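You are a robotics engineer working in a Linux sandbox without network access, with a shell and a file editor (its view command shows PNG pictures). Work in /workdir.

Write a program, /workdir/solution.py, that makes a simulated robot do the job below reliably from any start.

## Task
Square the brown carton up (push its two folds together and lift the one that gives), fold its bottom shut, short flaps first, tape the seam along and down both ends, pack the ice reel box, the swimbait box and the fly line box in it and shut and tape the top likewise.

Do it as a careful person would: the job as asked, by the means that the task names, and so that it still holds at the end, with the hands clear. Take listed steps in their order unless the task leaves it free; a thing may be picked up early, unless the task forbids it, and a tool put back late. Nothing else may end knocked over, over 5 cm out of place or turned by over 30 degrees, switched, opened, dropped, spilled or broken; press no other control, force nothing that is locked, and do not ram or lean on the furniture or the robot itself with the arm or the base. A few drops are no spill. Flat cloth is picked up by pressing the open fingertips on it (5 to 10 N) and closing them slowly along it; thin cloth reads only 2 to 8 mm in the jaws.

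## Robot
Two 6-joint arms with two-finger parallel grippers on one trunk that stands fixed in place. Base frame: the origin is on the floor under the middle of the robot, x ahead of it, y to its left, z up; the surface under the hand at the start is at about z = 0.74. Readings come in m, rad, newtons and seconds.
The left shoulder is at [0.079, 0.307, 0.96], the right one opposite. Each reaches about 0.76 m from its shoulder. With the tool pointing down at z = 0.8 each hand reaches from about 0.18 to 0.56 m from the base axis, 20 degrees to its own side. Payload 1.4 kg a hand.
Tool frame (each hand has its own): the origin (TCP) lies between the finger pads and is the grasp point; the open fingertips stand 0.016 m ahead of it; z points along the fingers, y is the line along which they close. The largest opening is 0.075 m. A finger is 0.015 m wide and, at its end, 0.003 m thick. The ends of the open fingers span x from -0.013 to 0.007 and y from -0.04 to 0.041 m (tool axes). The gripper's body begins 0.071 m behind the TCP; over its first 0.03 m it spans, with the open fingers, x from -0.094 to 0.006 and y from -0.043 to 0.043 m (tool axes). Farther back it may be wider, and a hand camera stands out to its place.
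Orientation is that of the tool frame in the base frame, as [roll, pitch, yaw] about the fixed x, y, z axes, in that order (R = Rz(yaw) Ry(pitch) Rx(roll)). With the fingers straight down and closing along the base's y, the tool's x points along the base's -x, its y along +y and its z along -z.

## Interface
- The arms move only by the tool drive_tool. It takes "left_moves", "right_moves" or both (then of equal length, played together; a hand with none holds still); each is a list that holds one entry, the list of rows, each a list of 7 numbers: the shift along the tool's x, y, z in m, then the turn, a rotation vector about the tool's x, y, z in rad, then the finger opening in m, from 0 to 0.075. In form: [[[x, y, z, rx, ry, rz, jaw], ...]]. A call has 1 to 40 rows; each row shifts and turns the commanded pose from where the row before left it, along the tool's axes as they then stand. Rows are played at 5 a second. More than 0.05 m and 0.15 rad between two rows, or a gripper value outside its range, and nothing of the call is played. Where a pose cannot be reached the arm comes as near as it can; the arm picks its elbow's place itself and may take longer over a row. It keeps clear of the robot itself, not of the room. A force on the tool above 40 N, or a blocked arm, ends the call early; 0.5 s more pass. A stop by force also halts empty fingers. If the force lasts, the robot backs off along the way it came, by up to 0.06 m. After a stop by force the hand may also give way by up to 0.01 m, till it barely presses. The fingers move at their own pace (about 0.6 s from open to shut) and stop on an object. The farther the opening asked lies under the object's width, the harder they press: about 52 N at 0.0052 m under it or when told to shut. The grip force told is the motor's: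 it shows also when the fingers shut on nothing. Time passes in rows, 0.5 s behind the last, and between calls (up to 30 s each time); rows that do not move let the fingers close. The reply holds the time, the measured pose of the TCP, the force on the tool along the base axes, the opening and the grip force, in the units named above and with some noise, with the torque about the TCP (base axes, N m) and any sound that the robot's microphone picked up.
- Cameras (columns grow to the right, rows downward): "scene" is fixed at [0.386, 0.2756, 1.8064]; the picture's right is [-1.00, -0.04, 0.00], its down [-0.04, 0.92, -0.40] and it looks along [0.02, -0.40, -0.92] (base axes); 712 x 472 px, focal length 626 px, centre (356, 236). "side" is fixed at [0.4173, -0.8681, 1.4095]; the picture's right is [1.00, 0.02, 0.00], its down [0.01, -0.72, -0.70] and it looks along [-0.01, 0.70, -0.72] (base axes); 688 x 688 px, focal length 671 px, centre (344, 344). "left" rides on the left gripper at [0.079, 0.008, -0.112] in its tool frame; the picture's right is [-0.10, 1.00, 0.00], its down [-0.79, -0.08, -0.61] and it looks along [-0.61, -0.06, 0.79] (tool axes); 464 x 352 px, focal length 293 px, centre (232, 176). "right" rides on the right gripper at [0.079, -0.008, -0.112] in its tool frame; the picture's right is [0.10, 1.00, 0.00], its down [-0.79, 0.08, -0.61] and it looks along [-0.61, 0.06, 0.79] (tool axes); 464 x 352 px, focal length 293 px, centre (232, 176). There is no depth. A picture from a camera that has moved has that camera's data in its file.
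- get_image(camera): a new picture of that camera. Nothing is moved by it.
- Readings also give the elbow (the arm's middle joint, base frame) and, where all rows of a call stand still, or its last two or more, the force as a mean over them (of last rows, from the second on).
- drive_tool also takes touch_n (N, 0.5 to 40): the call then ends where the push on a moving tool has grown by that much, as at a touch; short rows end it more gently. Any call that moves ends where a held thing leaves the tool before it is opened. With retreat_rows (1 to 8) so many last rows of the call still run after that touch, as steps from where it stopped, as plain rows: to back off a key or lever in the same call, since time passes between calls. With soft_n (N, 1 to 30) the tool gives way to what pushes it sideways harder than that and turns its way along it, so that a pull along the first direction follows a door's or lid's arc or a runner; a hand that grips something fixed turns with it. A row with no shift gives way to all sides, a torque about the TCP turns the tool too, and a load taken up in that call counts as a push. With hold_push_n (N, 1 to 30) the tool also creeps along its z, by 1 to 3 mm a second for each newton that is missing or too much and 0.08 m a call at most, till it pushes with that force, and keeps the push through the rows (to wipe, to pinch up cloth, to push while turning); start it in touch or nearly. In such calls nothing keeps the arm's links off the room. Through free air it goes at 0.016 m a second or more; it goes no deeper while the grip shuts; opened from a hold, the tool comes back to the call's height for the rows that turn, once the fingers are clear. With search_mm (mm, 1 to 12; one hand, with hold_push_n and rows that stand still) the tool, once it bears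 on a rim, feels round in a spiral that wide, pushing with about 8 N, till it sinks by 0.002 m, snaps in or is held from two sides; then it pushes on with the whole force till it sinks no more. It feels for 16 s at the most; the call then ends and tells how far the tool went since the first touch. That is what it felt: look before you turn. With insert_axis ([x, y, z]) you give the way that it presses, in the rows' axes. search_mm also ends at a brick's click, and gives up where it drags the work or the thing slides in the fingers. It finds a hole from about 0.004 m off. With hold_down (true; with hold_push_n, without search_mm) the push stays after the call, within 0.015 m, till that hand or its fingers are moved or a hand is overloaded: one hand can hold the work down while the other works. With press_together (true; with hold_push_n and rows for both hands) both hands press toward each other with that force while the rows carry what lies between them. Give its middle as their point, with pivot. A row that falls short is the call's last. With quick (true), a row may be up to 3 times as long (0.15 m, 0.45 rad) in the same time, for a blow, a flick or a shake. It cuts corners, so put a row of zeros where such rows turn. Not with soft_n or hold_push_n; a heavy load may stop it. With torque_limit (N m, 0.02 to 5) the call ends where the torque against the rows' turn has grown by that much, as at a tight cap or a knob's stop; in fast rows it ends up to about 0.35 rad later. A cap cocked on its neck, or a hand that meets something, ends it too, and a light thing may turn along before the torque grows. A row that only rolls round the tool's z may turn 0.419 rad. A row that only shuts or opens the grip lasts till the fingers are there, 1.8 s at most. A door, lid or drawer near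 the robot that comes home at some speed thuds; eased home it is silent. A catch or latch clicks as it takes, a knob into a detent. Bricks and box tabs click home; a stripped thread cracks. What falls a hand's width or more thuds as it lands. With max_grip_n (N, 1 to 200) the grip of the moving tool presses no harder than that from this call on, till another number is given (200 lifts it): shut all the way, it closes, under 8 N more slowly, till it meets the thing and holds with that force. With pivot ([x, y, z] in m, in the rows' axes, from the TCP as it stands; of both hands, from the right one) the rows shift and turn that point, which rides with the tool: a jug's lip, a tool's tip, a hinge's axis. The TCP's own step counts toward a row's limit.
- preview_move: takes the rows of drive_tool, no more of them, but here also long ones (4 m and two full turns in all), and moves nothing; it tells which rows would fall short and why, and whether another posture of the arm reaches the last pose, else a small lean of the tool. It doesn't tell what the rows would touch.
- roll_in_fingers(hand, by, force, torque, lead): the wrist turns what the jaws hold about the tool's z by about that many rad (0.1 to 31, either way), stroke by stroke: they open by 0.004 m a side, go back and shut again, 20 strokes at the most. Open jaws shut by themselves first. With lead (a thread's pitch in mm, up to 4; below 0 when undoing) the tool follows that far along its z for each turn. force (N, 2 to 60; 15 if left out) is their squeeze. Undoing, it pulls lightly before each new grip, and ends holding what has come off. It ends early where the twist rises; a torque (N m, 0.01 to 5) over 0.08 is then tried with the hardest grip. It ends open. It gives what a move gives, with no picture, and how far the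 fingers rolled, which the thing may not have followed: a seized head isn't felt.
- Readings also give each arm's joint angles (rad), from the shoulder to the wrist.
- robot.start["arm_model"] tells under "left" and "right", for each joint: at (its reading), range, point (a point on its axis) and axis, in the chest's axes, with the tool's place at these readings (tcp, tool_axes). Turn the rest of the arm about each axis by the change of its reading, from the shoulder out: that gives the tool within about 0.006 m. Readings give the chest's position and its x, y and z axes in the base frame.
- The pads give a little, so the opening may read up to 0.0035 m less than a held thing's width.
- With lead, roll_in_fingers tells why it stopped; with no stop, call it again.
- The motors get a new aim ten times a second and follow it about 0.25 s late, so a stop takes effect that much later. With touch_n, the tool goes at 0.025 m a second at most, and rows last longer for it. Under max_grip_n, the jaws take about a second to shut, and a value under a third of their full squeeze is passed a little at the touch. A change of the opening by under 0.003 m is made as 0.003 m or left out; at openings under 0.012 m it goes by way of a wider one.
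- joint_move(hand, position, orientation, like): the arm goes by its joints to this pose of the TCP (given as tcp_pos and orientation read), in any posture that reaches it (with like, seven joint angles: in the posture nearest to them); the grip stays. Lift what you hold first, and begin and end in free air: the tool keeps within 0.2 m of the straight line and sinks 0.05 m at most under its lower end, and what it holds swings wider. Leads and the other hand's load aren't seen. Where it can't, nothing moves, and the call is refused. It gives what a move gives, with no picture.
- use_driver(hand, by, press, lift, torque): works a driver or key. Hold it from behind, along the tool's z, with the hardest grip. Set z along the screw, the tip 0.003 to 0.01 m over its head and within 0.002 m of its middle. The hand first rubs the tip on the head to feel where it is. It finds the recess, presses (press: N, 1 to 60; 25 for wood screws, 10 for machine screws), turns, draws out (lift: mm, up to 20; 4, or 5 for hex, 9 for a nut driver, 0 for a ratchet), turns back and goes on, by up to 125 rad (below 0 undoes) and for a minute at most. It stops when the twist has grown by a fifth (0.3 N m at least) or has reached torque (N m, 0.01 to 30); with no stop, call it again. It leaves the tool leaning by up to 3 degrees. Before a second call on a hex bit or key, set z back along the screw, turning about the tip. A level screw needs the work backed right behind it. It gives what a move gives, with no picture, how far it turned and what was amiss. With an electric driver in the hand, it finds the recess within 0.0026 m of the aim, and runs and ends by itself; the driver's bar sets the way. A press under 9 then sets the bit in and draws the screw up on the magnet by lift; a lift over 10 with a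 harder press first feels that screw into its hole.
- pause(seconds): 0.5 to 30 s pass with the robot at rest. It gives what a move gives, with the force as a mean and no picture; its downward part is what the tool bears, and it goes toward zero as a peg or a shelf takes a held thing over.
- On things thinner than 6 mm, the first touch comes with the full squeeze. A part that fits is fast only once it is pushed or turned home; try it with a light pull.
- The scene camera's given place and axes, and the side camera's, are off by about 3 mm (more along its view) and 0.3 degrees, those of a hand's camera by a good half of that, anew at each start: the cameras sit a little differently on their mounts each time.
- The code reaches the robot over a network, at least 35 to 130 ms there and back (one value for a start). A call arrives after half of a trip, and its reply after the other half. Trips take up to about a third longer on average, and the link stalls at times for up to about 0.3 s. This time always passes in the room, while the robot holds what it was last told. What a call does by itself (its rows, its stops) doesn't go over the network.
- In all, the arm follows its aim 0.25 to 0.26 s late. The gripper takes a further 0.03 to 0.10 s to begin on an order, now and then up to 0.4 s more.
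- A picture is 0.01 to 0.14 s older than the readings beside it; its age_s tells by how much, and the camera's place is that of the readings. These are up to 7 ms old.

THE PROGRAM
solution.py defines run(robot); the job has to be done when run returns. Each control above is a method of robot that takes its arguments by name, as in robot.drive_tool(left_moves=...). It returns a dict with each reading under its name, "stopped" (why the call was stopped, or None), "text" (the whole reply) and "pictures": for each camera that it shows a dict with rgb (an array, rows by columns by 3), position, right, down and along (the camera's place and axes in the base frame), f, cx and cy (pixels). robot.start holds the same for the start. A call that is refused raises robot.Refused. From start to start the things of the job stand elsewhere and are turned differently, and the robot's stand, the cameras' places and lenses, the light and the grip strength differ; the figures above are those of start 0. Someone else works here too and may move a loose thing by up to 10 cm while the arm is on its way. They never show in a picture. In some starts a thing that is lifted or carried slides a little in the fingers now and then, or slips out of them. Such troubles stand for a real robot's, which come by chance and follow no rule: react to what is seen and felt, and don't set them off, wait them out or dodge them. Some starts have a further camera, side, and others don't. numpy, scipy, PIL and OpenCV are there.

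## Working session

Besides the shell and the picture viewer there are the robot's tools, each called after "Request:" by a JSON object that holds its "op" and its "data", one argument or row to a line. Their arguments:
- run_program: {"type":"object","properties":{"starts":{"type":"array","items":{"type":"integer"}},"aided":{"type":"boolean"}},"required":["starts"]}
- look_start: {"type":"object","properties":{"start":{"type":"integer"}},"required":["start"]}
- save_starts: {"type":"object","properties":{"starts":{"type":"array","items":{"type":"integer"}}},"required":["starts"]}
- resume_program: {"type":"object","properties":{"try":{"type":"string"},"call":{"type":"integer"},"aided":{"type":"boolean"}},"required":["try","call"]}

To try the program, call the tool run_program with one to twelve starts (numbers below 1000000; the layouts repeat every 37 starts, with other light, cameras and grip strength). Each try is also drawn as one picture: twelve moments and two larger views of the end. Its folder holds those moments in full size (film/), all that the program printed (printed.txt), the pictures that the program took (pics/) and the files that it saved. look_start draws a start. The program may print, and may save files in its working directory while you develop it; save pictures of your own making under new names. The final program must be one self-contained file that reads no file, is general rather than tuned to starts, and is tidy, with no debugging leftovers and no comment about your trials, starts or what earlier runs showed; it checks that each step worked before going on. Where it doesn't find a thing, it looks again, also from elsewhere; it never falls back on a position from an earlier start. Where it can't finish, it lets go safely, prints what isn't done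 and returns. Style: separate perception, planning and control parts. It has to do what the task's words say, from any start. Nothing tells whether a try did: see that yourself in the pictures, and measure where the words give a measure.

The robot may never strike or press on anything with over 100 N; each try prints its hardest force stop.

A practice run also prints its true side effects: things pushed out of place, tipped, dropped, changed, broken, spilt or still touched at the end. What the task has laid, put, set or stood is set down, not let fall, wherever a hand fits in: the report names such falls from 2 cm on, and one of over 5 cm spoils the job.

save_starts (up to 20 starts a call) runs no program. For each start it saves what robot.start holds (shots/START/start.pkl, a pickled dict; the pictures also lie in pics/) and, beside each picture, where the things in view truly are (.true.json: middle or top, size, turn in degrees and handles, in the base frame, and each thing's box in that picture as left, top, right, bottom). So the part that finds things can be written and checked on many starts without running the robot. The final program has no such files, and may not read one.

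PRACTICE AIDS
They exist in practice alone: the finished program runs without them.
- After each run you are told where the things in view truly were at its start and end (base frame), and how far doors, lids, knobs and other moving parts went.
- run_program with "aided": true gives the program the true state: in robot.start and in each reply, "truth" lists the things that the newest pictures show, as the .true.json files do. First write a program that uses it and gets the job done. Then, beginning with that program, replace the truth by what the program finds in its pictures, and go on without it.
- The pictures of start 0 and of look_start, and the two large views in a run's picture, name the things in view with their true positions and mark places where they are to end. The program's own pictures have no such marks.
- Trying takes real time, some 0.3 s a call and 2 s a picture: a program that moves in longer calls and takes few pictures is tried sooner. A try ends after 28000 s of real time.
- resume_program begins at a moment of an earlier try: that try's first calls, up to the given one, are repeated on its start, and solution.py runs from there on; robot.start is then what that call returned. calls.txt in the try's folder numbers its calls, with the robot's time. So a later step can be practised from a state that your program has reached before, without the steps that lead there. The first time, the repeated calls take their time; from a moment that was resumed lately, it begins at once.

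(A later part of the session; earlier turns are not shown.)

```bash
cd /workdir && cat src/10_geometry.py src/22_shapes.py src/45_plan_carry.py src/49_plan_places.py
```

```text
import contextlib
import copy
import functools
import itertools

import cv2
import numpy as np
from scipy import ndimage
from scipy.spatial import ConvexHull
from scipy.spatial.transform import Rotation

# ----------------------------------------------------------------------------------------------
# Geometry: poses are 4 x 4 matrices in the base frame (or stacks of them), lengths in m, angles in rad
# ----------------------------------------------------------------------------------------------

X, Y, Z = np.eye(3)
DEG = np.pi / 180
HANDS = ("left", "right")
SIDE = {"left": 1.0, "right": -1.0}
OTHER = {"left": "right", "right": "left"}


def vec(*values):
    return np.array(values, float)


def unit(v):
    return v / np.linalg.norm(v, axis=-1, keepdims=True)


def dot(a, b):
    return np.sum(a * b, axis=-1)


def cross(a, b):
    return a[..., [1, 2, 0]] * b[..., [2, 0, 1]] - a[..., [2, 0, 1]] * b[..., [1, 2, 0]]


def wrap(angle, period=2 * np.pi):
    return (angle + period / 2) % period - period / 2


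def swung(first, second, angle):
    """The direction that lies so far from the first toward the second, which is square to it."""
    angle = np.asarray(angle)[..., None]
    return np.cos(angle) * first + np.sin(angle) * second


def heading(direction):
    return np.arctan2(direction[..., 1], direction[..., 0])


def rot(rotvec):
    rotvec = np.asarray(rotvec, float)
    if rotvec.ndim == 1:
        return cv2.Rodrigues(rotvec)[0]
    return Rotation.from_rotvec(rotvec.reshape(-1, 3)).as_matrix().reshape(rotvec.shape + (3,))


def rotvec_of(matrix):
    return Rotation.from_matrix(matrix[:3, :3]).as_rotvec()


def pose(position=(0, 0, 0), axes=np.eye(3)):
    result = np.zeros(np.broadcast_shapes(np.shape(position)[:-1], axes.shape[:-2]) + (4, 4))
    result[..., :3, :3], result[..., :3, 3], result[..., 3, 3] = axes, position, 1
    return result


def upright(position, yaw):
    return pose(position, rot(np.asarray(yaw)[..., None] * Z))


def inverse(frame):
    axes = np.swapaxes(frame[..., :3, :3], -1, -2)
    return pose(-dot(axes, frame[..., None, :3, 3]), axes)


def apply(frame, points):
    """One point, or rows of points, carried from a frame (or from each of a stack) into its parent."""
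    points = np.asarray(points, float)
    origin = frame[..., :3, 3] if points.ndim == 1 else frame[..., None, :3, 3]
    return points @ np.swapaxes(frame[..., :3, :3], -1, -2) + origin


def shifted(frame, by):
    return pose(frame[..., :3, 3] + by, frame[..., :3, :3])


def turned(frame, rotvec, about):
    return pose(about, rot(rotvec)) @ shifted(frame, -np.asarray(about))


def between(first, second, share):
    share = np.asarray(share)[..., None]
    turn = rotvec_of(first[:3, :3].T @ second[:3, :3])
    return pose(first[:3, 3] + share * (second[:3, 3] - first[:3, 3]), first[:3, :3] @ rot(share * turn))


def gap(first, second):
    """Distance and angle between two poses."""
    cosine = (np.sum(first[..., :3, :3] * second[..., :3, :3], axis=(-1, -2)) - 1) / 2
    return np.linalg.norm(second[..., :3, 3] - first[..., :3, 3], axis=-1), np.arccos(np.clip(cosine, -1, 1))


def tool_axes(along, toward_camera):
    """Tool orientation with the fingers along one direction and the tool's x nearest to another."""
    y = unit(cross(along, toward_camera))
    z = np.broadcast_to(unit(along), y.shape)
    return np.stack([cross(y, z), y, z], axis=-1)


def placed(point, axes, at):
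    """The pose with these axes that brings one of its own points to a place."""
    return pose(at - dot(axes, np.asarray(point)[..., None, :]), axes)


def grid(*ranges):
    """All combinations of the values, as one flat array for each range."""
    return [values.ravel() for values in np.meshgrid(*ranges, indexing="ij")]


# ----------------------------------------------------------------------------------------------
# Shapes of the things. A carton's frame lies amid its walls, x along the seam, z toward the end at work
# ----------------------------------------------------------------------------------------------

TABLE = 0.74
BOARD, FLAP = 0.0035, 0.0764
INSIDE = vec(0.22, 0.15)
SIDES = (X, -X, Y, -Y)
SHORTS, LONGS = (0, 1), (2, 3)
SHUT = np.pi / 2
LID = 0.0524
FLAT = 2 * DEG
CARTON, GUN, LEAFLET = "brown carton", "tape gun", "leaflet"
ITEMS = {"ice reel box": ("blue", (0.085, 0.056, 0.04)),
         "fly line box": ("yellow", (0.09, 0.052, 0.035)),
         "swimbait box": ("green", (0.125, 0.045, 0.03))}
HANDLE, ROLL, ROLLER = vec(-0.091, -0.017, 0), vec(0.036, 0.0085, 0), vec(0.1415, -0.0505, 0)
ROLLER_RADIUS, GUN_WEIGHT, GUN_WEIGHT_POINT = 0.012, 4.0, vec(0.02, 0, 0)
GUN_PROPPED = []
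CORNERS = np.column_stack(grid(*[[-1, 1]] * 3))


class Block:
    """A box."""

    def __init__(self, frame, size):
        self.frame, self.half = frame, np.asarray(size, float) / 2

    def corners(self):
        return apply(self.frame, CORNERS * self.half)

    def local(self, points):
        return (points - self.frame[:3, 3]) @ self.frame[:3, :3]

    def distance(self, points):
        beyond = np.abs(self.local(points)) - self.half
        outside = np.maximum(beyond, 0)
        return np.sqrt(dot(outside, outside)) + np.minimum(beyond.max(axis=-1), 0)

    def hides(self, eye, points):
        """Whether the box lies between the eye and each point."""
        start, way = self.local(eye), self.local(points) - self.local(eye) + 1e-12
        first, second = (-self.half - start) / way, (self.half - start) / way
        enters, leaves = np.minimum(first, second).max(axis=-1), np.maximum(first, second).min(axis=-1)
        return (enters < leaves) & (enters < 1) & (leaves > 0)

    def balls(self, pitch=0.04):
        """Balls that fill the box."""
        radius = min(self.half.min(), pitch / 2)
        ticks = [np.linspace(radius - h, h - radius, int(np.ceil(2 * (h - radius) / pitch)) + 1) for h in self.half]
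        points = np.column_stack(grid(*ticks))
        return np.column_stack([apply(self.frame, points), np.full(len(points), radius)])

    def rim(self, inset, pitch):
        """Points a little within the box's edges."""
        half = np.maximum(self.half - inset, 0)
        points = np.column_stack(grid(*[np.linspace(-h, h, int(np.ceil(2 * h / pitch)) + 1) for h in half]))
        return apply(self.frame, points[np.isclose(np.abs(points), half).sum(axis=1) >= 2])


def moved(frame, blocks, grown=0.0):
    return [Block(frame @ block.frame, 2 * (block.half + grown)) for block in blocks]


def disc(middle, radius, height, strips=6):
    size = 2 * radius * np.cos(np.pi / 2 / strips), 2 * radius * np.sin(np.pi / 2 / strips), height
    return [Block(upright(middle, np.pi * k / strips), size) for k in range(strips)]


def crease(side):
    """The middle of the upper crease of the wall that faces this way."""
    return side * (np.append(INSIDE, 0) + BOARD) / 2 + Z * (0.0467 if side[0] else 0.0506)


def span(side):
    return INSIDE[1] if side[0] else INSIDE[0]


def wall(side):
    return Block(pose(crease(side) * (1, 1, 0), np.column_stack([Z, cross(side, Z), side])),
                 (2 * crease(side)[2], span(side), BOARD))


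def flap(side, angle, end=1):
    """A flap of the upper (1) or lower (-1) end; its x runs out from the crease and its z faces outward."""
    out, face = swung(end * Z, -side, angle), swung(side, end * Z, angle)
    return Block(pose(crease(side) * (1, 1, end) + out * FLAP / 2, np.column_stack([out, cross(face, out), face])),
                 (FLAP, span(side) - 2 * BOARD, BOARD))


def lying(place, opened):
    """The frame of a carton that lies on a long wall at this place, whose x runs to the fold that lifts."""
    height = BOARD + INSIDE[1] / 2 * np.sin(opened)
    return place @ pose(height * Z + INSIDE[1] / 2 * np.cos(opened) * X, np.column_stack([X, Z, -Y]))


class Thing:
    """Something on the table: coloured parts to know it by, solid blocks to keep clear of, and its pose."""

    def __init__(self, name, parts, solids):
        self.name, self.parts, self.solids = name, parts, solids
        self.frame = None

    def blocks(self, grown=0.0):
        return [] if self.frame is None else moved(self.frame, self.solids, grown)

    def corners(self):
        return np.vstack([block.corners() for block in self.solids])

    def load(self, grip):
        """The thing as balls in the frame of the tool that holds it so."""
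        return np.vstack([block.balls(0.03) for block in moved(inverse(grip), self.solids)])

    def resting(self, frames):
        """These poses, raised or lowered onto the table."""
        return shifted(frames, (TABLE - apply(frames, self.corners())[..., 2].min(axis=-1))[..., None] * Z)


class Carton(Thing):
    """Four walls that may lean, with flaps at both ends; their angles are in the order of SIDES."""

    def __init__(self, lean=FLAT - SHUT, upper=(0, 0, 0, 0), lower=(0, 0, 0, 0), frame=None):
        self.lean, self.upper, self.lower = lean, vec(*upper), vec(*lower)
        hinge = -INSIDE[1] / 2 * Y
        skew = INSIDE[1] * (swung(Y, -X, lean) - Y)
        self.seats = [shifted(turned(pose(), lean * Z, hinge + side * INSIDE[0] / 2), -skew / 2) if side[0]
                      else pose(skew * side[1] / 2) for side in SIDES]
        solids = [moved(seat, [wall(side), flap(side, high), flap(side, low, -1)])
                  for seat, side, high, low in zip(self.seats, SIDES, upper, lower)]
        super().__init__(CARTON, {"card": sum(solids, [])}, sum(solids, []))
        self.frame = frame

    def changed(self, **changes):
        return Carton(**{"lean": self.lean, "upper": self.upper, "lower": self.lower, "frame": self.frame, **changes})

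    def folded(self, flaps, angle):
        return self.changed(upper=np.where(np.isin(range(4), flaps), angle, self.upper))

    def seat(self, index):
        """The frame in which one wall and its flaps lie as they would in a square carton."""
        return self.frame @ self.seats[index]

    def without_flap(self, index):
        return [block for k, block in enumerate(self.blocks()) if k != 3 * index + 1]

    def hull(self):
        low, high = self.corners().min(axis=0), self.corners().max(axis=0)
        return Block(self.frame @ pose((low + high) / 2), high - low)

    def place(self):
        """Where the lower wall of a lying carton is."""
        return self.frame @ inverse(lying(pose(), self.lean + SHUT))

    def is_flat(self):
        return self.lean < 2 * FLAT - SHUT

    def stands(self):
        return self.frame[2, 2] > 0.7

    def half_turned(self):
        """The same carton, described with its x and y reversed."""
        order = [1, 0, 3, 2]
        return Carton(self.lean, self.upper[order], self.lower[order], self.frame @ pose(axes=rot(np.pi * Z)))

    def rightward(self):
        """The same carton, described with its x toward the robot's right."""
        return self.half_turned() if self.frame[1, 0] > 0 else self

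    def other_end(self):
        """The same carton, described with the other end as the one at work."""
        order = [0, 1, 3, 2]
        return Carton(-self.lean, self.lower[order], self.upper[order], self.frame @ pose(axes=rot(np.pi * X)))


def item(name):
    colour, size = ITEMS[name]
    return Thing(name, {colour: [Block(pose(), size)]}, [Block(pose(), size)])


def tape_gun():
    """Its x runs from the handle to the nose; it lies on its steel plate, with z up."""
    handle = Block(pose(HANDLE), (0.125, 0.022, 0.032))
    nose = Block(pose((0.1215, -0.035, 0)), (0.064, 0.055, 0.058))
    return Thing(GUN, {"red": [handle] + disc(ROLL + 0.0225 * Z, 0.0375, 0.003)},
                 [handle, nose] + disc(ROLL, 0.054, 0.058, strips=3))


def leaflet():
    """A board that leans back from its lower edge, with a stand behind it."""
    up = swung(Z, X, 24 * DEG)
    board = Block(pose(0.1475 * up, np.column_stack([up, Y, cross(up, Y)])), (0.295, 0.42, 0.002))
    return Thing(LEAFLET, {"paper": [board]}, [board, Block(pose((0.145, 0, 0.1)), (0.11, 0.42, 0.2))])


# ----------------------------------------------------------------------------------------------
# Planning: moving and turning the squared carton
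# ----------------------------------------------------------------------------------------------

def carry_way(thing, goal, lift, count=9):
    """Poses from where a thing is to a goal, a little over the table all the way."""
    return shifted(thing.resting(between(thing.frame, goal, np.linspace(0, 1, count))), lift * Z)


def way_room(scene, carton, way):
    """How far the carton stays from other things and from the robot's body."""
    hull = at(carton, pose()).hull()
    points = apply(way, hull.rim(0, 0.04)).reshape(-1, 3)
    return clearance(with_radii(points, np.zeros(len(points))), scene.blocks(CARTON) + TRUNK)


def plan_pinch(scene, goals, lift):
    """A hand, its grip on an upper flap, where it comes from, and the carton's way to one of the goals.

    The first goals are preferred.
    """
    carton = scene.carton
    all_grips, all_hovers, fits = pinches(carton)
    blocks, plans = scene.blocks(CARTON) + [TABLE_BLOCK], []
    for hand in HANDS:
        first = worth(hand, carton.frame @ np.array([all_hovers, all_grips]), PINCH_OPENING, blocks, score=fits)
        keep = np.argsort(-first)[:min(np.sum(first > LEAST), 400)]
        grips, hovers = all_grips[keep], all_hovers[keep]
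        for rank, goal in enumerate(goals if len(keep) else ()):
            way = carry_way(carton, goal, lift)
            room = way_room(scene, carton, way) - min(way_room(scene, carton, way[:1]) - 0.01, 0)
            frames = np.concatenate([carton.frame[None], way[::2], goal[None]])
            tools = np.concatenate([[carton.frame @ hovers], way[::2, None] @ grips, [goal @ hovers]])
            score = worth(hand, tools[1:], 0.01, blocks, score=np.minimum(first[keep], PER_METRE * room))
            for frame, moment in zip(frames, tools):
                good = score > 0
                links = arm_balls(hand, moment[good], 0)[:, LINKS]
                score[good] = np.minimum(score[good], PER_METRE * clearance(links, [at(carton, frame).hull()]) - 0.1)
            k = score.argmax()
            plans.append((score[k] - 0.002 * rank, hand, grips[k], hovers[k], np.concatenate([way, goal[None]])))
    return plans[best(vec(0, *[plan[0] for plan in plans]), "move the carton") - 1]


def palms(side):
    """Tool poses in the carton's frame that set both open fingertips on a wall; and the point that touches."""
    round_about, slant, camera = grid(np.arange(0, 360, 10) * DEG, np.arange(15, 66, 10) * DEG, vec(-1, 1))
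    leaning = swung(cross(Z, side), Z, round_about)
    points = np.where(camera[:, None] > 0, TIP_TOE, TIP_HEEL)
    axes = tool_axes(-swung(side, leaning, slant), -camera[:, None] * leaning)
    return placed(points, axes, side * (np.append(INSIDE, 0) / 2 + BOARD)), points


def plan_squeeze(scene, goals, lift, axis=X, force=6):
    """Strokes in which both hands take the carton between them by two walls and carry it to one of the goals."""
    carton, plans = scene.carton, []
    blocks = scene.blocks(CARTON) + [TABLE_BLOCK]
    ends = {hand: axis * SIDE[hand] * np.sign(carton.frame[1, :3] @ axis) for hand in HANDS}
    grips, points, first = {}, {}, {}
    for hand, end in ends.items():
        tools, touching = palms(end)
        score = worth(hand, [carton.frame @ shifted(tools, 0.025 * end)], OPEN, blocks + [carton.hull()])
        body = moved_balls(tools, PALM_BALLS)
        keep = (score > LEAST) & (clearance(body, [at(carton, pose()).hull()]) > 0.008)
        grips[hand], points[hand], first[hand] = tools[keep], touching[keep], score[keep]
    for rank, goal in enumerate(goals if all(map(len, grips.values())) else ()):
        way = np.concatenate([carton.frame[None], carry_way(carton, goal, lift), goal[None]])
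        room = PER_METRE * way_room(scene, carton, way[2:])
        tools = {hand: np.concatenate([way[1::2, None] @ shifted(grips[hand], -0.008 * end),
                                       [goal @ shifted(grips[hand], 0.025 * end)]]) for hand, end in ends.items()}
        scores = {hand: worth(hand, tools[hand], OPEN, blocks, score=np.minimum(first[hand], room)) for hand in HANDS}
        plans.append((min(score.max() for score in scores.values()) - 0.002 * rank, way,
                      {hand: scores[hand].argmax() for hand in HANDS}))
    score, way, picks = plans[best(vec(0, *[plan[0] for plan in plans]), "take the carton between them") - 1]
    way = np.concatenate([way[:1], way[:1], way, way[-1:], way[-1:]])
    off, firm = np.zeros((len(way), 1)), np.ones((len(way), 1))
    off[[0, -1]], firm[[0, 1, -2, -1]] = 0.025, 0
    return [Stroke(hand, way @ shifted(grips[hand][picks[hand]], off * end), -force * firm * (way[:, :3, :3] @ end),
                   points[hand][picks[hand]], score) for hand, end in ends.items()], way[-1]


def plan_shove(scene, goals):
    """The squeeze, by either pair of walls, that slides the carton to one of the goals or else half the way."""
    def shove(places):
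        return best_plan(functools.partial(plan_squeeze, scene, places, 0.002), (X, Y), lambda plan: plan[0][0].worth)

    try:
        return shove(goals)
    except Mishap:
        return shove([between(scene.carton.frame, goal, 0.5) for goal in goals])


# ----------------------------------------------------------------------------------------------
# Planning: the places on the table at which both arms can do each part of the work
# ----------------------------------------------------------------------------------------------

SQUARING_PLACE = upright(vec(0.41, -0.06, TABLE), -105 * DEG)
TAPING_PLACE = upright(vec(0.425, -0.19, TABLE), -45 * DEG)
TURNING_PLACE = upright(vec(0.39, -0.05, TABLE), -90 * DEG)
PACKING_PLACE = upright(vec(0.33, 0.05, TABLE), -60 * DEG)


def around(place, shift, turn):
    """Places near one, the nearest first."""
    steps = np.linspace(-1, 1, 9)
    x, y, yaw = grid(shift * steps, shift * steps, turn * steps[::2])
    order = np.argsort(np.hypot(x, y) + 0.15 * np.abs(yaw), kind="stable")
    return shifted(place @ upright(vec(0, 0, 0), yaw), np.column_stack([x, y, 0 * x]))[order]


def free_places(scene, carton, places, attitude=np.eye(3), room=0.025):
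    """The carton's poses at those places where it has the table under it and keeps clear of other things."""
    frames = carton.resting(places @ pose(axes=attitude))
    rim = apply(frames, at(carton, pose()).hull().rim(0, 0.03))
    free = clearance(with_radii(rim, np.zeros(rim.shape[1])), scene.blocks(CARTON) + TRUNK) > room
    return frames[free & (scene.inland(rim).min(axis=1) > -0.015)]


def untwisted(carton):
    """The carton's axes with its heading taken out."""
    return rot(-heading(carton.frame[:3, 0]) * Z) @ carton.frame[:3, :3]


def either_way(frames):
    """Each pose and its half turn about the vertical."""
    return np.array([frame @ upright(vec(0, 0, 0), turn) for frame in frames for turn in (0, np.pi)])


def taping_places(scene):
    return free_places(scene.without(*ITEMS), Carton(0), around(TAPING_PLACE, 0.06, 10 * DEG))


def packing_places(scene):
    return free_places(scene, Carton(0, lower=[SHUT] * 4), around(PACKING_PLACE, 0.08, 30 * DEG), room=0.012)


def plan_stand_up(scene):
    """The pinch that stands a lying carton on its far end, at the taping place if it can."""
    places = taping_places(scene)
    nearby = free_places(scene, Carton(0), around(shifted(TAPING_PLACE, (-0.04, 0.05, 0)), 0.04, 40 * DEG))
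    goals = either_way(np.concatenate([places[:1], places[3:20:8], nearby[::40]]))
    return plan_pinch(scene, [scene.carton.resting(goal) for goal in goals], 0.02)


def plan_roll(scene):
    """The squeeze that rolls the carton a quarter turn away from the robot, on its way to standing open end up."""
    carton = scene.carton
    places = around(TURNING_PLACE, 0.04, 10 * DEG)
    if carton.frame[2, 2] < -0.7:
        return plan_squeeze(scene, free_places(scene, carton, places, rot(SHUT * X))[:60:4], 0.02)
    goals = np.concatenate([packing_places(scene)[:40:8], free_places(scene, carton, places)[:60:4]])
    return plan_squeeze(scene, goals, 0.02)


def squaring_worths(scene, places):
    """How good these places are for squaring the carton: in reach, on the table and clear of the other things."""
    room, support = flat_room(scene, places)
    return np.min([Squaring(places, FLAT).worth(scene.blocks(CARTON)), 20 * room, 10 * support + 0.1], axis=0)


def stand_up_worth(scene, place):
    try:
        return plan_stand_up(scene.having(Carton(0, frame=lying(place, SHUT))))[0]
    except Mishap:
        return 0


def plan_squaring_place(scene):
    """Where to square the carton, so that it is also handy for standing it up; and the worth of that place."""
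    places = around(SQUARING_PLACE, 0.06, 8 * DEG)
    score = squaring_worths(scene, places)
    distance, angle = gap(places, SQUARING_PLACE)
    plans = []
    for index in np.argsort(distance + 0.15 * angle - np.minimum(score, 0.22))[:12]:
        plans.append((places[index], min(score[index], stand_up_worth(scene, places[index]) + 0.02)))
        if plans[-1][1] > 0.2:
            break
    return max(plans, key=lambda plan: plan[1])
```

```bash
cd /workdir && cat src/20_arm.py src/25_clearance.py src/40_scene.py src/60_rig.py
```

```text
# ----------------------------------------------------------------------------------------------
# The arm's kinematics
# ----------------------------------------------------------------------------------------------

ARM_BASE = {"left": vec(0.06, 0.3, 0.96), "right": vec(0.06, -0.3, 0.96)}
SHOULDER_OFFSET, UPPER_ARM, FOREARM, FOREARM_BEND, WRIST_LINK = 0.02, 0.264, 0.2522, 0.2403, 0.074
WRIST_IN_TOOL = vec(-0.044, 0, -0.1663)
TIP = vec(-0.003, 0, 0.016)
JOINT_LOW = vec(-2.58, -1.535, 0.30, -1.535, -1.535, -2.059)
JOINT_HIGH = vec(2.58, 2.059, 3.054, 1.535, 1.535, 2.059)
SERVO_GIVE = 1 / vec(320, 400, 300, 15, 15, 15)
LINK_GIVE = vec(1.5, 1.7, 0.7, 8, 8, 8) / 1000
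LINK_MASSES = vec(1.0, 1.0, 0.35, 0.35, 0.6)


def arm_posture(hand, tool):
    """Joint angles (yaw, shoulder, elbow, wrist pitch, wrist yaw, roll) and the arm's corner points."""
    centre = apply(tool, WRIST_IN_TOOL)
    yaw = heading(centre - ARM_BASE[hand])
    out = swung(X, Y, yaw)
    along = tool[..., :3, 2]
    pitch = np.arctan2(dot(along, out), along[..., 2]) % (2 * np.pi)
    link, axis = swung(Z, out, pitch), swung(Z, out, pitch - np.pi / 2)
    wrist_yaw = np.arctan2(dot(cross(link, along), axis), dot(link, along))
    roll = np.arctan2(dot(tool[..., :3, 1], axis), -dot(tool[..., :3, 0], axis))
    shoulder = ARM_BASE[hand] + SHOULDER_OFFSET * out
    wrist = centre - WRIST_LINK * link
    span = wrist - shoulder
    cosine = (dot(span, span) - UPPER_ARM ** 2 - FOREARM ** 2) / (2 * UPPER_ARM * FOREARM)
    bend = np.arccos(np.clip(cosine, -1, 1))
    lift = np.arctan2(dot(span, out), span[..., 2]) - np.arctan2(FOREARM * np.sin(bend),
                                                                 UPPER_ARM + FOREARM * np.cos(bend))
    elbow = shoulder + UPPER_ARM * swung(Z, out, lift)
    bend = bend + FOREARM_BEND
    joints = [yaw, lift, bend - 2 * np.maximum(cosine - 1, 0), pitch - lift - bend, wrist_yaw, roll]
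    return np.stack(joints, axis=-1), (shoulder, elbow, wrist, centre)


def reach_margin(hand, tool):
    """How far the nearest joint is from its end; below zero where the pose is out of reach."""
    joints = arm_posture(hand, tool)[0]
    return np.minimum(joints - JOINT_LOW, JOINT_HIGH - joints).min(axis=-1)


def arm_forward(hand, joints):
    """Tool pose for these joint angles, with a point on each joint's axis and the axes."""
    yaw, lift, bend, wrist_pitch, wrist_yaw, roll = np.moveaxis(joints, -1, 0)
    out = swung(X, Y, yaw)
    across = cross(Z, out)
    pitch = lift + bend + wrist_pitch
    link, axis = swung(Z, out, pitch), swung(Z, out, pitch - np.pi / 2)
    shoulder = ARM_BASE[hand] + SHOULDER_OFFSET * out
    elbow = shoulder + UPPER_ARM * swung(Z, out, lift)
    wrist = elbow + FOREARM * swung(Z, out, lift + bend - FOREARM_BEND)
    centre = wrist + WRIST_LINK * link
    along = swung(link, cross(axis, link), wrist_yaw)
    axes = tool_axes(along, swung(-axis, cross(axis, along), roll))
    points = np.stack([shoulder - SHOULDER_OFFSET * out, shoulder, elbow, wrist, centre, centre], axis=-2)
    turns = np.stack([Z + 0 * out, across, across, across, axis, along], axis=-2)
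    return placed(WRIST_IN_TOOL, axes, centre), points, turns


def joint_torques(hand, tool, force, point=TIP):
    _, points, turns = arm_forward(hand, arm_posture(hand, tool)[0])
    return dot(cross(turns, apply(tool, point)[..., None, :] - points), np.asarray(force)[..., None, :])


def bent(hand, tool, change):
    """The tool's pose after small changes of the joint angles."""
    return arm_forward(hand, arm_posture(hand, tool)[0] + change)[0]


def pressing(hand, tool, force, point=TIP):
    """The pose to command so that the soft arm holds the tool here while its point pushes with a force."""
    return bent(hand, tool, joint_torques(hand, tool, force, point) * (SERVO_GIVE + LINK_GIVE))


def sag(hand, tool):
    """How far the arm's own weight bends each joint, unseen by the motors."""
    _, points, turns = arm_forward(hand, arm_posture(hand, tool)[0])
    shoulder, elbow, wrist, centre = np.moveaxis(points, -2, 0)[1:5]
    middles = [(shoulder + elbow) / 2, (elbow + wrist) / 2, 0.3 * wrist + 0.7 * centre, centre,
               apply(tool, (-0.044, 0, -0.09))]
    torques = sum(-9.81 * mass * cross(turns, middle[..., None, :] - points)[..., 2] * (np.arange(6) < link + 2)
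                  for link, (mass, middle) in enumerate(zip(LINK_MASSES, middles)))
    return torques * LINK_GIVE


# ----------------------------------------------------------------------------------------------
# The robot's shape and its clearance. Arms are sets of balls, obstacles are blocks
# ----------------------------------------------------------------------------------------------

OPEN = 0.075
FINGER_BALLS = np.array(
    [(x, 0.002, 0.012, 0.004) for x in (-0.009, 0.001)]
    + [(x, 0.003, -0.002, 0.005) for x in (-0.018, -0.008, 0.001)]
    + [(x, 0.005, -0.02, 0.007) for x in (-0.031, -0.016, -0.001)]
    + [(x, 0.008, -0.04, 0.009) for x in (-0.05, -0.027, -0.004)]
    + [(x, 0.011, -0.064, 0.012) for x in (-0.09, -0.062, -0.034, -0.006)])
PALM_BALLS = np.array(
    [(x, y, -0.083, 0.016) for x in (-0.082, -0.044, -0.008) for y in (-0.03, 0, 0.03)]
    + [(-0.044, 0, -0.11, 0.031), (-0.044, 0, -0.14, 0.031), (-0.085, 0, -0.11, 0.018)]
    + [(x, 0, -0.123, 0.009) for x in (0, 0.02, 0.04, 0.06)] + [(0.085, 0, -0.123, 0.018)])
LINK_RADII = vec(0.036, 0.036, 0.045, 0.04, 0.04, 0.04, 0.04, 0.05, 0.04, 0.04, 0.04, 0.05)
LIMB_ENDS = (15, 30, 39, 42, 47, 49, 55, 59)
FINGERS, PALM, LINKS, UPPER_LINK = slice(0, 30), slice(30, 47), slice(47, 59), slice(55, 59)
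TABLE_BLOCK = Block(pose((0.6, 0, TABLE - 0.25)), (1.0, 2.4, 0.5))
TRUNK = [Block(pose((0, 0, 0.83)), (0.32, 0.88, 0.07)), Block(pose((-0.02, 0, 1.3)), (0.09, 0.09, 1.0))]
PLINTHS = [Block(pose(base - 0.06 * Z), (0.09, 0.09, 0.1)) for base in ARM_BASE.values()]


def with_radii(points, radii):
    return np.concatenate([points, np.broadcast_to(radii[:, None], points.shape[:-1] + (1,))], axis=-1)


def moved_balls(frame, balls):
    return with_radii(apply(frame, balls[:, :3]), balls[:, 3])


def arm_balls(hand, tool, opening, load=None):
    """Fingers, palm, links and, last, what the hand carries."""
    finger = FINGER_BALLS + (0, opening / 2, 0, 0)
    joints, (shoulder, elbow, wrist, centre) = arm_posture(hand, tool)
    motor = centre + 0.035 * swung(Z, swung(X, Y, joints[..., 0]), joints[..., 1:4].sum(axis=-1) - np.pi / 2)
    links = [centre, motor] + [wrist + share * (elbow - wrist) for share in np.linspace(0, 1, 6)]
    links += [elbow + share * (shoulder - elbow) for share in (0.25, 0.5, 0.75, 1)]
    balls = [moved_balls(tool, np.vstack([finger, finger * (1, -1, 1, 1), PALM_BALLS])),
             with_radii(np.stack(links, axis=-2), LINK_RADII)]
    return np.concatenate(balls + ([] if load is None else [moved_balls(tool, load)]), axis=-2)


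def clearance(balls, blocks):
    gaps = [(block.distance(balls[..., :3]) - balls[..., 3]).min(axis=-1) for block in blocks]
    return np.min(gaps, axis=0) if gaps else np.ones(balls.shape[:-2])


def spacing(first, second):
    """Smallest gap between two sets of balls."""
    a, b = first[..., :3], second[..., :3]
    squares = dot(a, a)[..., None] + dot(b, b)[..., None, :] - 2 * a @ np.swapaxes(b, -1, -2)
    return (np.sqrt(np.abs(squares)) - first[..., 3, None] - second[..., None, :, 3]).min(axis=(-1, -2))


def own_room(balls):
    """How far an arm and its load stay from the robot's body and from the arm's own upper part."""
    outer = np.delete(balls, np.arange(LINKS.start, LINKS.stop), axis=-2)
    return np.min([clearance(balls, TRUNK), clearance(outer, PLINTHS) - 0.015,
                   spacing(outer, balls[..., UPPER_LINK, :]) - 0.02], axis=0)


def joint_line(start, end, step=0.04):
    count = int(np.ceil(np.abs((end - start) * (1, 1, 1, 0.6, 0.5, 0.4)).max() / step)) + 1
    return np.linspace(start, end, count + 1)[1:]


def shortened(hand, line, is_open, random, rounds=150):
    """A way by the joints with its detours cut, a few joints at a time."""
    def length(joints):
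        tools = arm_forward(hand, joints)[0]
        distance, angle = gap(tools[:-1], tools[1:])
        return np.sum(distance * (1 + 10 * np.maximum(tools[1:, 2, 3] - 1.05, 0)) + 0.1 * angle)

    for _ in range(rounds):
        first, last = np.sort(random.choice(len(line), 2, replace=False))
        part = line[first:last + 1]
        trial = part + random.choice([0, 0.4, 1], 6) * (np.linspace(part[0], part[-1], len(part)) - part)
        if length(trial) < length(part) - 0.002 and is_open(trial):
            line[first:last + 1] = trial
    return line


def free_path(hand, start, goal, room, wanted=0.025, attempts=1500):
    """Tool poses along a way by the joints that keeps room(tools) over the wanted clearance, or None.

    Close to either end the way may be as tight as that end is.
    """
    ends = [np.clip(arm_posture(hand, tool)[0], JOINT_LOW + 0.02, JOINT_HIGH - 0.02) for tool in (start, goal)]
    tight = [(tool, room(tool) - 0.002) for tool in (start, goal)]

    def is_open(line):
        tools = arm_forward(hand, line)[0]
        need = np.min([least + 0.3 * np.maximum(gap(tools, end)[0] - 0.01, 0) for end, least in tight], axis=0)
        ahead = dot(apply(tools, WRIST_IN_TOOL) - ARM_BASE[hand], swung(X, Y, line[:, 0]))
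        return ahead.min() > 0.08 and np.all(room(tools) >= np.minimum(need, wanted))

    if is_open(joint_line(*ends)):
        return [*arm_forward(hand, joint_line(*ends))[0], goal]
    random, trees = np.random.default_rng(0), [[[end]] for end in ends]
    for attempt in range(attempts):
        grown, other = trees[attempt % 2], trees[1 - attempt % 2]
        branch = grown[random.integers(len(grown))]
        step = random.normal(size=6) * (0.5, 0.5, 0.5, 1, 1, 1) - (0, 0.3, 0.2, 0, 0, 0)
        joints = np.clip(branch[-1] + step * random.choice([0.1, 0.3, 0.6]), JOINT_LOW + 0.1, JOINT_HIGH - 0.1)
        if is_open(joint_line(branch[-1], joints)):
            grown.append(branch + [joints])
            for twig in sorted(other, key=lambda b: np.linalg.norm(b[-1] - joints))[:2]:
                if is_open(joint_line(joints, twig[-1])):
                    way = (grown[-1] + twig[::-1])[::1 - 2 * (attempt % 2)]
                    line = np.vstack([way[0], *map(joint_line, way, way[1:])])
                    return [*arm_forward(hand, shortened(hand, line, is_open, random)[1:])[0], goal]
    return None


# ----------------------------------------------------------------------------------------------
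# Planning: the scene, and the rating of moves. A worth is the least margin of any joint, in rad,
# or the least clearance, with a centimetre counted as a quarter of a radian
# ----------------------------------------------------------------------------------------------

AMPLE, PER_METRE, LEAST = 0.4, 25, 0.04


class Mishap(Exception):
    """A step has gone wrong; it may be tried again."""


class Stuck(Exception):
    """A step cannot be done."""


class Scene:
    """What is known of the table and of the things on it."""

    def __init__(self):
        self.things, self.table = {}, None

    @property
    def carton(self):
        return self.things[CARTON]

    def put(self, thing):
        self.things[thing.name] = thing

    def having(self, *things):
        """A copy of the scene in which these things are otherwise."""
        twin = copy.copy(self)
        twin.things = {**self.things, **{thing.name: thing for thing in things}}
        return twin

    def without(self, *names):
        twin = copy.copy(self)
        twin.things = {name: thing for name, thing in self.things.items() if name not in names}
        return twin

    def blocks(self, *but):
        """The things as obstacles, a carton as its hull."""
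        groups = [[thing.hull()] if name == CARTON else thing.blocks(0.008 * (name == LEAFLET))
                  for name, thing in self.things.items() if name not in but]
        return sum(groups, [])

    def hiding(self, name):
        """What may hide a thing from a camera."""
        return TRUNK + PLINTHS + [block for other, thing in self.things.items() if other != name
                                  for block in thing.blocks()]

    def inland(self, points):
        """How far points lie within the table's edges."""
        return -(points[..., :2] @ self.table[:, :2].T + self.table[:, 2]).max(axis=-1)


def attitudes(tilts, step=20):
    """Tool orientations with the fingers leaning by these angles from straight down, every way round."""
    tilt, azimuth, roll = grid(np.array(tilts) * DEG, *[np.arange(0, 360, step) * DEG] * 2)
    along, level = swung(-Z, swung(X, Y, azimuth), tilt), swung(Y, -X, azimuth)
    return tool_axes(along, swung(level, cross(along, level), roll))[(tilt > 0) | (azimuth == 0)]


def worth(hand, tools, opening, blocks, load=None, slack=0.0, score=None):
    """The worth of each candidate; tools are stacked by moment, then by candidate. Slack adds to the clearance."""
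    tools = np.asarray(tools)
    reach = reach_margin(hand, tools).min(axis=0)
    score = np.minimum(reach - 0.6 * np.maximum(reach - AMPLE / 2, 0), AMPLE if score is None else score)
    for moment in tools:
        keep = np.flatnonzero(score > 0)
        for part in np.array_split(keep, len(keep) // 500 + 1) if len(keep) else ():
            balls = arm_balls(hand, moment[part], opening, load)
            room = np.minimum(clearance(balls, blocks) + slack, own_room(balls) / 2)
            score[part] = np.minimum(score[part], PER_METRE * room)
    return score


def best(score, what):
    index = np.unravel_index(np.argmax(score), np.shape(score))
    if score[index] < LEAST:
        raise Mishap("the arms find no way to " + what)
    return index if len(index) > 1 else index[0]


def best_plan(planner, choices, worth_of):
    """The best plan that a planner makes for any of these choices."""
    plans, failure = [], None
    for choice in choices:
        try:
            plans.append(planner(choice))
        except Mishap as mishap:
            failure = mishap
    if not plans:
        raise failure
    return max(plans, key=worth_of)


def apart(first, second):
    """The worth of the gap between the two arms."""
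    return 5 * (spacing(first[..., 1::2, :], second[..., 1::2, :]) - 0.025)


def best_pair(tools, scores, openings, what, count=40):
    """For each hand the index of its candidate, so that both are good and the arms stay apart."""
    picks, balls = {}, {}
    for hand in HANDS:
        order = np.argsort(-scores[hand])[:max(np.sum(scores[hand] > scores[hand].max() / 2), 1)]
        picks[hand] = order[np.unique(np.int32(np.linspace(0, 1, count) ** 2 * (len(order) - 1)))]
        balls[hand] = arm_balls(hand, np.asarray(tools[hand])[:, picks[hand]], openings[hand])
    gaps = np.min([apart(left[:, None], right) for left, right in zip(*balls.values())], axis=0)
    left, right = (scores[hand][picks[hand]] for hand in HANDS)
    score = np.minimum(np.minimum.outer(left, right), gaps) + 0.02 * np.add.outer(left, right)
    return {hand: picks[hand][index] for hand, index in zip(HANDS, best(score, what))}, score.max()


class Stroke:
    """Tool poses in turn, each with the force that a point of the tool is to push with there."""

    def __init__(self, hand, tools, forces=(0, 0, 0), points=TIP, worth=0.0):
        self.hand, self.tools, self.worth = hand, np.asarray(tools), worth
        self.forces, self.points = (np.broadcast_to(values, (len(tools), 3)) for values in (forces, points))

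    def moved(self, shift):
        return Stroke(self.hand, shift @ self.tools, self.forces @ shift[:3, :3].T, self.points, self.worth)

    def aims(self):
        return [pressing(self.hand, *moment) for moment in zip(self.tools, self.forces, self.points)]


# ----------------------------------------------------------------------------------------------
# Control: the arms
# ----------------------------------------------------------------------------------------------

ROW_TIME, MOST_ROWS = 0.2, 40


def thinned(start, path, shift, turn):
    """Few of a way's poses, with about this shift or turn between them."""
    poses = np.array([start, *path])
    distance, angle = gap(poses[:-1], poses[1:])
    cost = np.append(0, np.cumsum(np.maximum(np.maximum(distance / shift, angle / turn), 1e-6)))
    places = np.interp(np.linspace(0, cost[-1], int(np.ceil(1.05 * cost[-1])) + 1)[1:], cost, np.arange(len(poses)))
    return [between(poses[k], poses[k + 1], place - k)
            for place, k in zip(places, np.minimum(places.astype(int), len(poses) - 2))]


class Rig:
    """The robot, driven by the true poses of its hands."""

    def __init__(self, robot, scene):
        self.robot, self.scene, self.reading = robot, scene, robot.start
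        self.calibration = Calibration(robot.start)
        self.sent = {hand: read_pose(robot.start, hand) for hand in HANDS}
        self.openings = dict.fromkeys(HANDS, OPEN)
        self.held, self.fallen, self.heard = {}, set(), []
        eyes = [picture["position"] for camera, picture in robot.start["pictures"].items() if camera not in HANDS]
        self.rests = {hand: plan_rest(hand, eyes) for hand in HANDS}

    def at(self, hand):
        return self.calibration.true(hand, read_pose(self.reading, hand))

    def gap(self, hand):
        return self.reading[hand + "_finger_gap"]

    def force(self, hand):
        return np.array(self.reading[hand + "_contact_force"])

    def load(self, hand):
        if hand in self.held:
            name, grip = self.held[hand]
            return self.scene.things[name].load(grip)

    def balls(self, hand):
        return arm_balls(hand, self.at(hand), self.gap(hand), self.load(hand))

    def view(self, camera, picture=None):
        picture = picture or self.robot.get_image(camera=camera)["pictures"][camera]
        return View(camera, picture, self.calibration, [arm_balls(h, self.at(h), self.gap(h)) for h in HANDS])

    def bearing(self, hand, tools):
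        """The poses to aim at, so that a heavy load does not pull the hand down from these."""
        name, grip = self.held.get(hand, (None, None))
        return pressing(hand, tools, GUN_WEIGHT * Z, apply(inverse(grip), GUN_WEIGHT_POINT)) if name == GUN else tools

    def follow(self, paths, speed=0.1, spin=0.6, still=0, **options):
        """Move hands together through equally many poses each. Gives whether a wanted touch has ended the move."""
        aims = {hand: np.concatenate([[self.sent[hand]], self.calibration.read(hand, self.bearing(hand, np.array(path)))])
                for hand, path in paths.items()}
        distance, angle = np.max([gap(path[:-1], path[1:]) for path in aims.values()], axis=0)
        counts = np.ceil(np.maximum(distance / speed, angle / spin) / ROW_TIME - 0.02).astype(int)
        steps = [(k, (n + 1) / count) for k, count in enumerate(counts) for n in range(count)]
        steps += [(len(counts) - 1, 1)] * max(still, not steps)
        for first in range(0, len(steps), MOST_ROWS):
            moves = {}
            for hand, path in aims.items():
                rows = []
                for k, share in steps[first:first + MOST_ROWS]:
                    aim = between(path[k], path[k + 1], share)
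                    step, self.sent[hand] = inverse(self.sent[hand]) @ aim, aim
                    rows.append([float(value) for value in (*step[:3, 3], *rotvec_of(step), self.openings[hand])])
                moves[hand + "_moves"] = [rows]
            trouble = self.call(self.robot.drive_tool, **moves, **options)
            if trouble:
                self.sent.update({hand: read_pose(self.reading, hand) for hand in paths})
                if "touch_n" in options and "touch" in trouble:
                    return True
                raise Mishap(trouble)
        return False

    def call(self, control, **arguments):
        """Gives what has cut the call short, if anything."""
        try:
            self.reading = control(**arguments)
        except self.robot.Refused as refusal:
            return "refused: " + str(refusal)
        lines = self.reading["text"].split("\n")
        self.heard += [line for line in lines if line.startswith("heard")]
        if self.reading["stopped"]:
            self.sent = {hand: read_pose(self.reading, hand) for hand in HANDS}
        self.fallen |= {self.release(hand) for hand in list(self.held) if self.gap(hand) < 0.012}
        for hand, (name, grip) in self.held.items():
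            self.scene.put(at(self.scene.things[name], self.at(hand) @ inverse(grip)))
        return self.reading["stopped"] or next((line for line in lines if "out of reach" in line), None)

    def release(self, hand):
        """Note that a hand carries its load no longer, and give the load's name."""
        return self.held.pop(hand)[0]

    def play(self, *strokes, **manner):
        return self.follow({stroke.hand: stroke.aims() for stroke in strokes}, **manner)

    def pause(self, seconds):
        self.call(self.robot.pause, seconds=seconds)

    def set_fingers(self, hand, opening, force=200, rows=4):
        self.openings[hand] = opening
        trouble = self.call(self.robot.drive_tool, max_grip_n=force,
                            **{hand + "_moves": [[[0.0] * 6 + [float(opening)]] * rows]})
        if trouble and "left the tool" not in trouble:
            raise Mishap(trouble)

    def room(self, hand, opening):
        """The clearance of an arm from everything else, as a function of its tool's poses."""
        load, other = self.load(hand), self.balls(OTHER[hand])
        blocks = self.scene.blocks(*[name for name, _ in self.held.values()]) + [TABLE_BLOCK]

        def room(tools):
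            balls = arm_balls(hand, tools, opening, load)
            return np.min([clearance(balls, blocks), own_room(balls), spacing(balls, other) - 0.03], axis=0)

        return room

    def travel(self, hand, goal, opening=None):
        """Take a hand through free air to a pose; the other arm makes way if it has to."""
        opening = self.openings[hand] if opening is None else opening
        self.make_way(hand, [goal])
        room = self.room(hand, self.gap(hand) if hand in self.held else max(opening, self.gap(hand)))
        path = free_path(hand, self.at(hand), goal, room)
        if path is None:
            raise Mishap(f"the {hand} arm finds no free way")
        self.openings[hand] = opening
        speed, spin = (0.16, 0.55) if hand in self.held else (0.24, 0.72)
        self.follow({hand: thinned(self.at(hand), path, speed * ROW_TIME, spin * ROW_TIME)}, speed, spin, still=1)
        distance, angle = gap(self.sent[hand], read_pose(self.reading, hand))
        if hand not in self.held and (distance > 0.004 or angle > 2 * DEG):
            self.sent[hand] = read_pose(self.reading, hand)
            self.follow({hand: [goal]}, still=1)

    def make_way(self, hand, tools):
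        """Draw the other arm back if it is idle and near any of these poses."""
        other = OTHER[hand]
        near = spacing(arm_balls(hand, np.array(tools), OPEN, self.load(hand)), self.balls(other)).min() < 0.06
        if near and other not in self.held and not self.resting(other):
            self.rest(other)

    def resting(self, hand):
        return gap(self.at(hand), self.rests[hand])[0] < 0.03

    def rest(self, *hands):
        for hand in hands:
            if not self.resting(hand):
                self.travel(hand, self.rests[hand])

    def withdraw(self, hand):
        """Back out of whatever the hand has stopped in."""
        self.sent[hand] = read_pose(self.reading, hand)
        if hand not in self.held and self.reading[hand + "_gripper_force"] > 2 and self.gap(hand) > BOARD / 3:
            self.set_fingers(hand, min(self.gap(hand) + 0.025, OPEN))
        if self.room(hand, self.gap(hand))(self.at(hand)) < 0.02:
            scene = self.scene.without(*[name for name, _ in self.held.values()])
            way = plan_withdrawal(scene, hand, self.at(hand), self.gap(hand), self.balls(OTHER[hand]), self.load(hand))
            self.follow({hand: [way]}, 0.06)
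```

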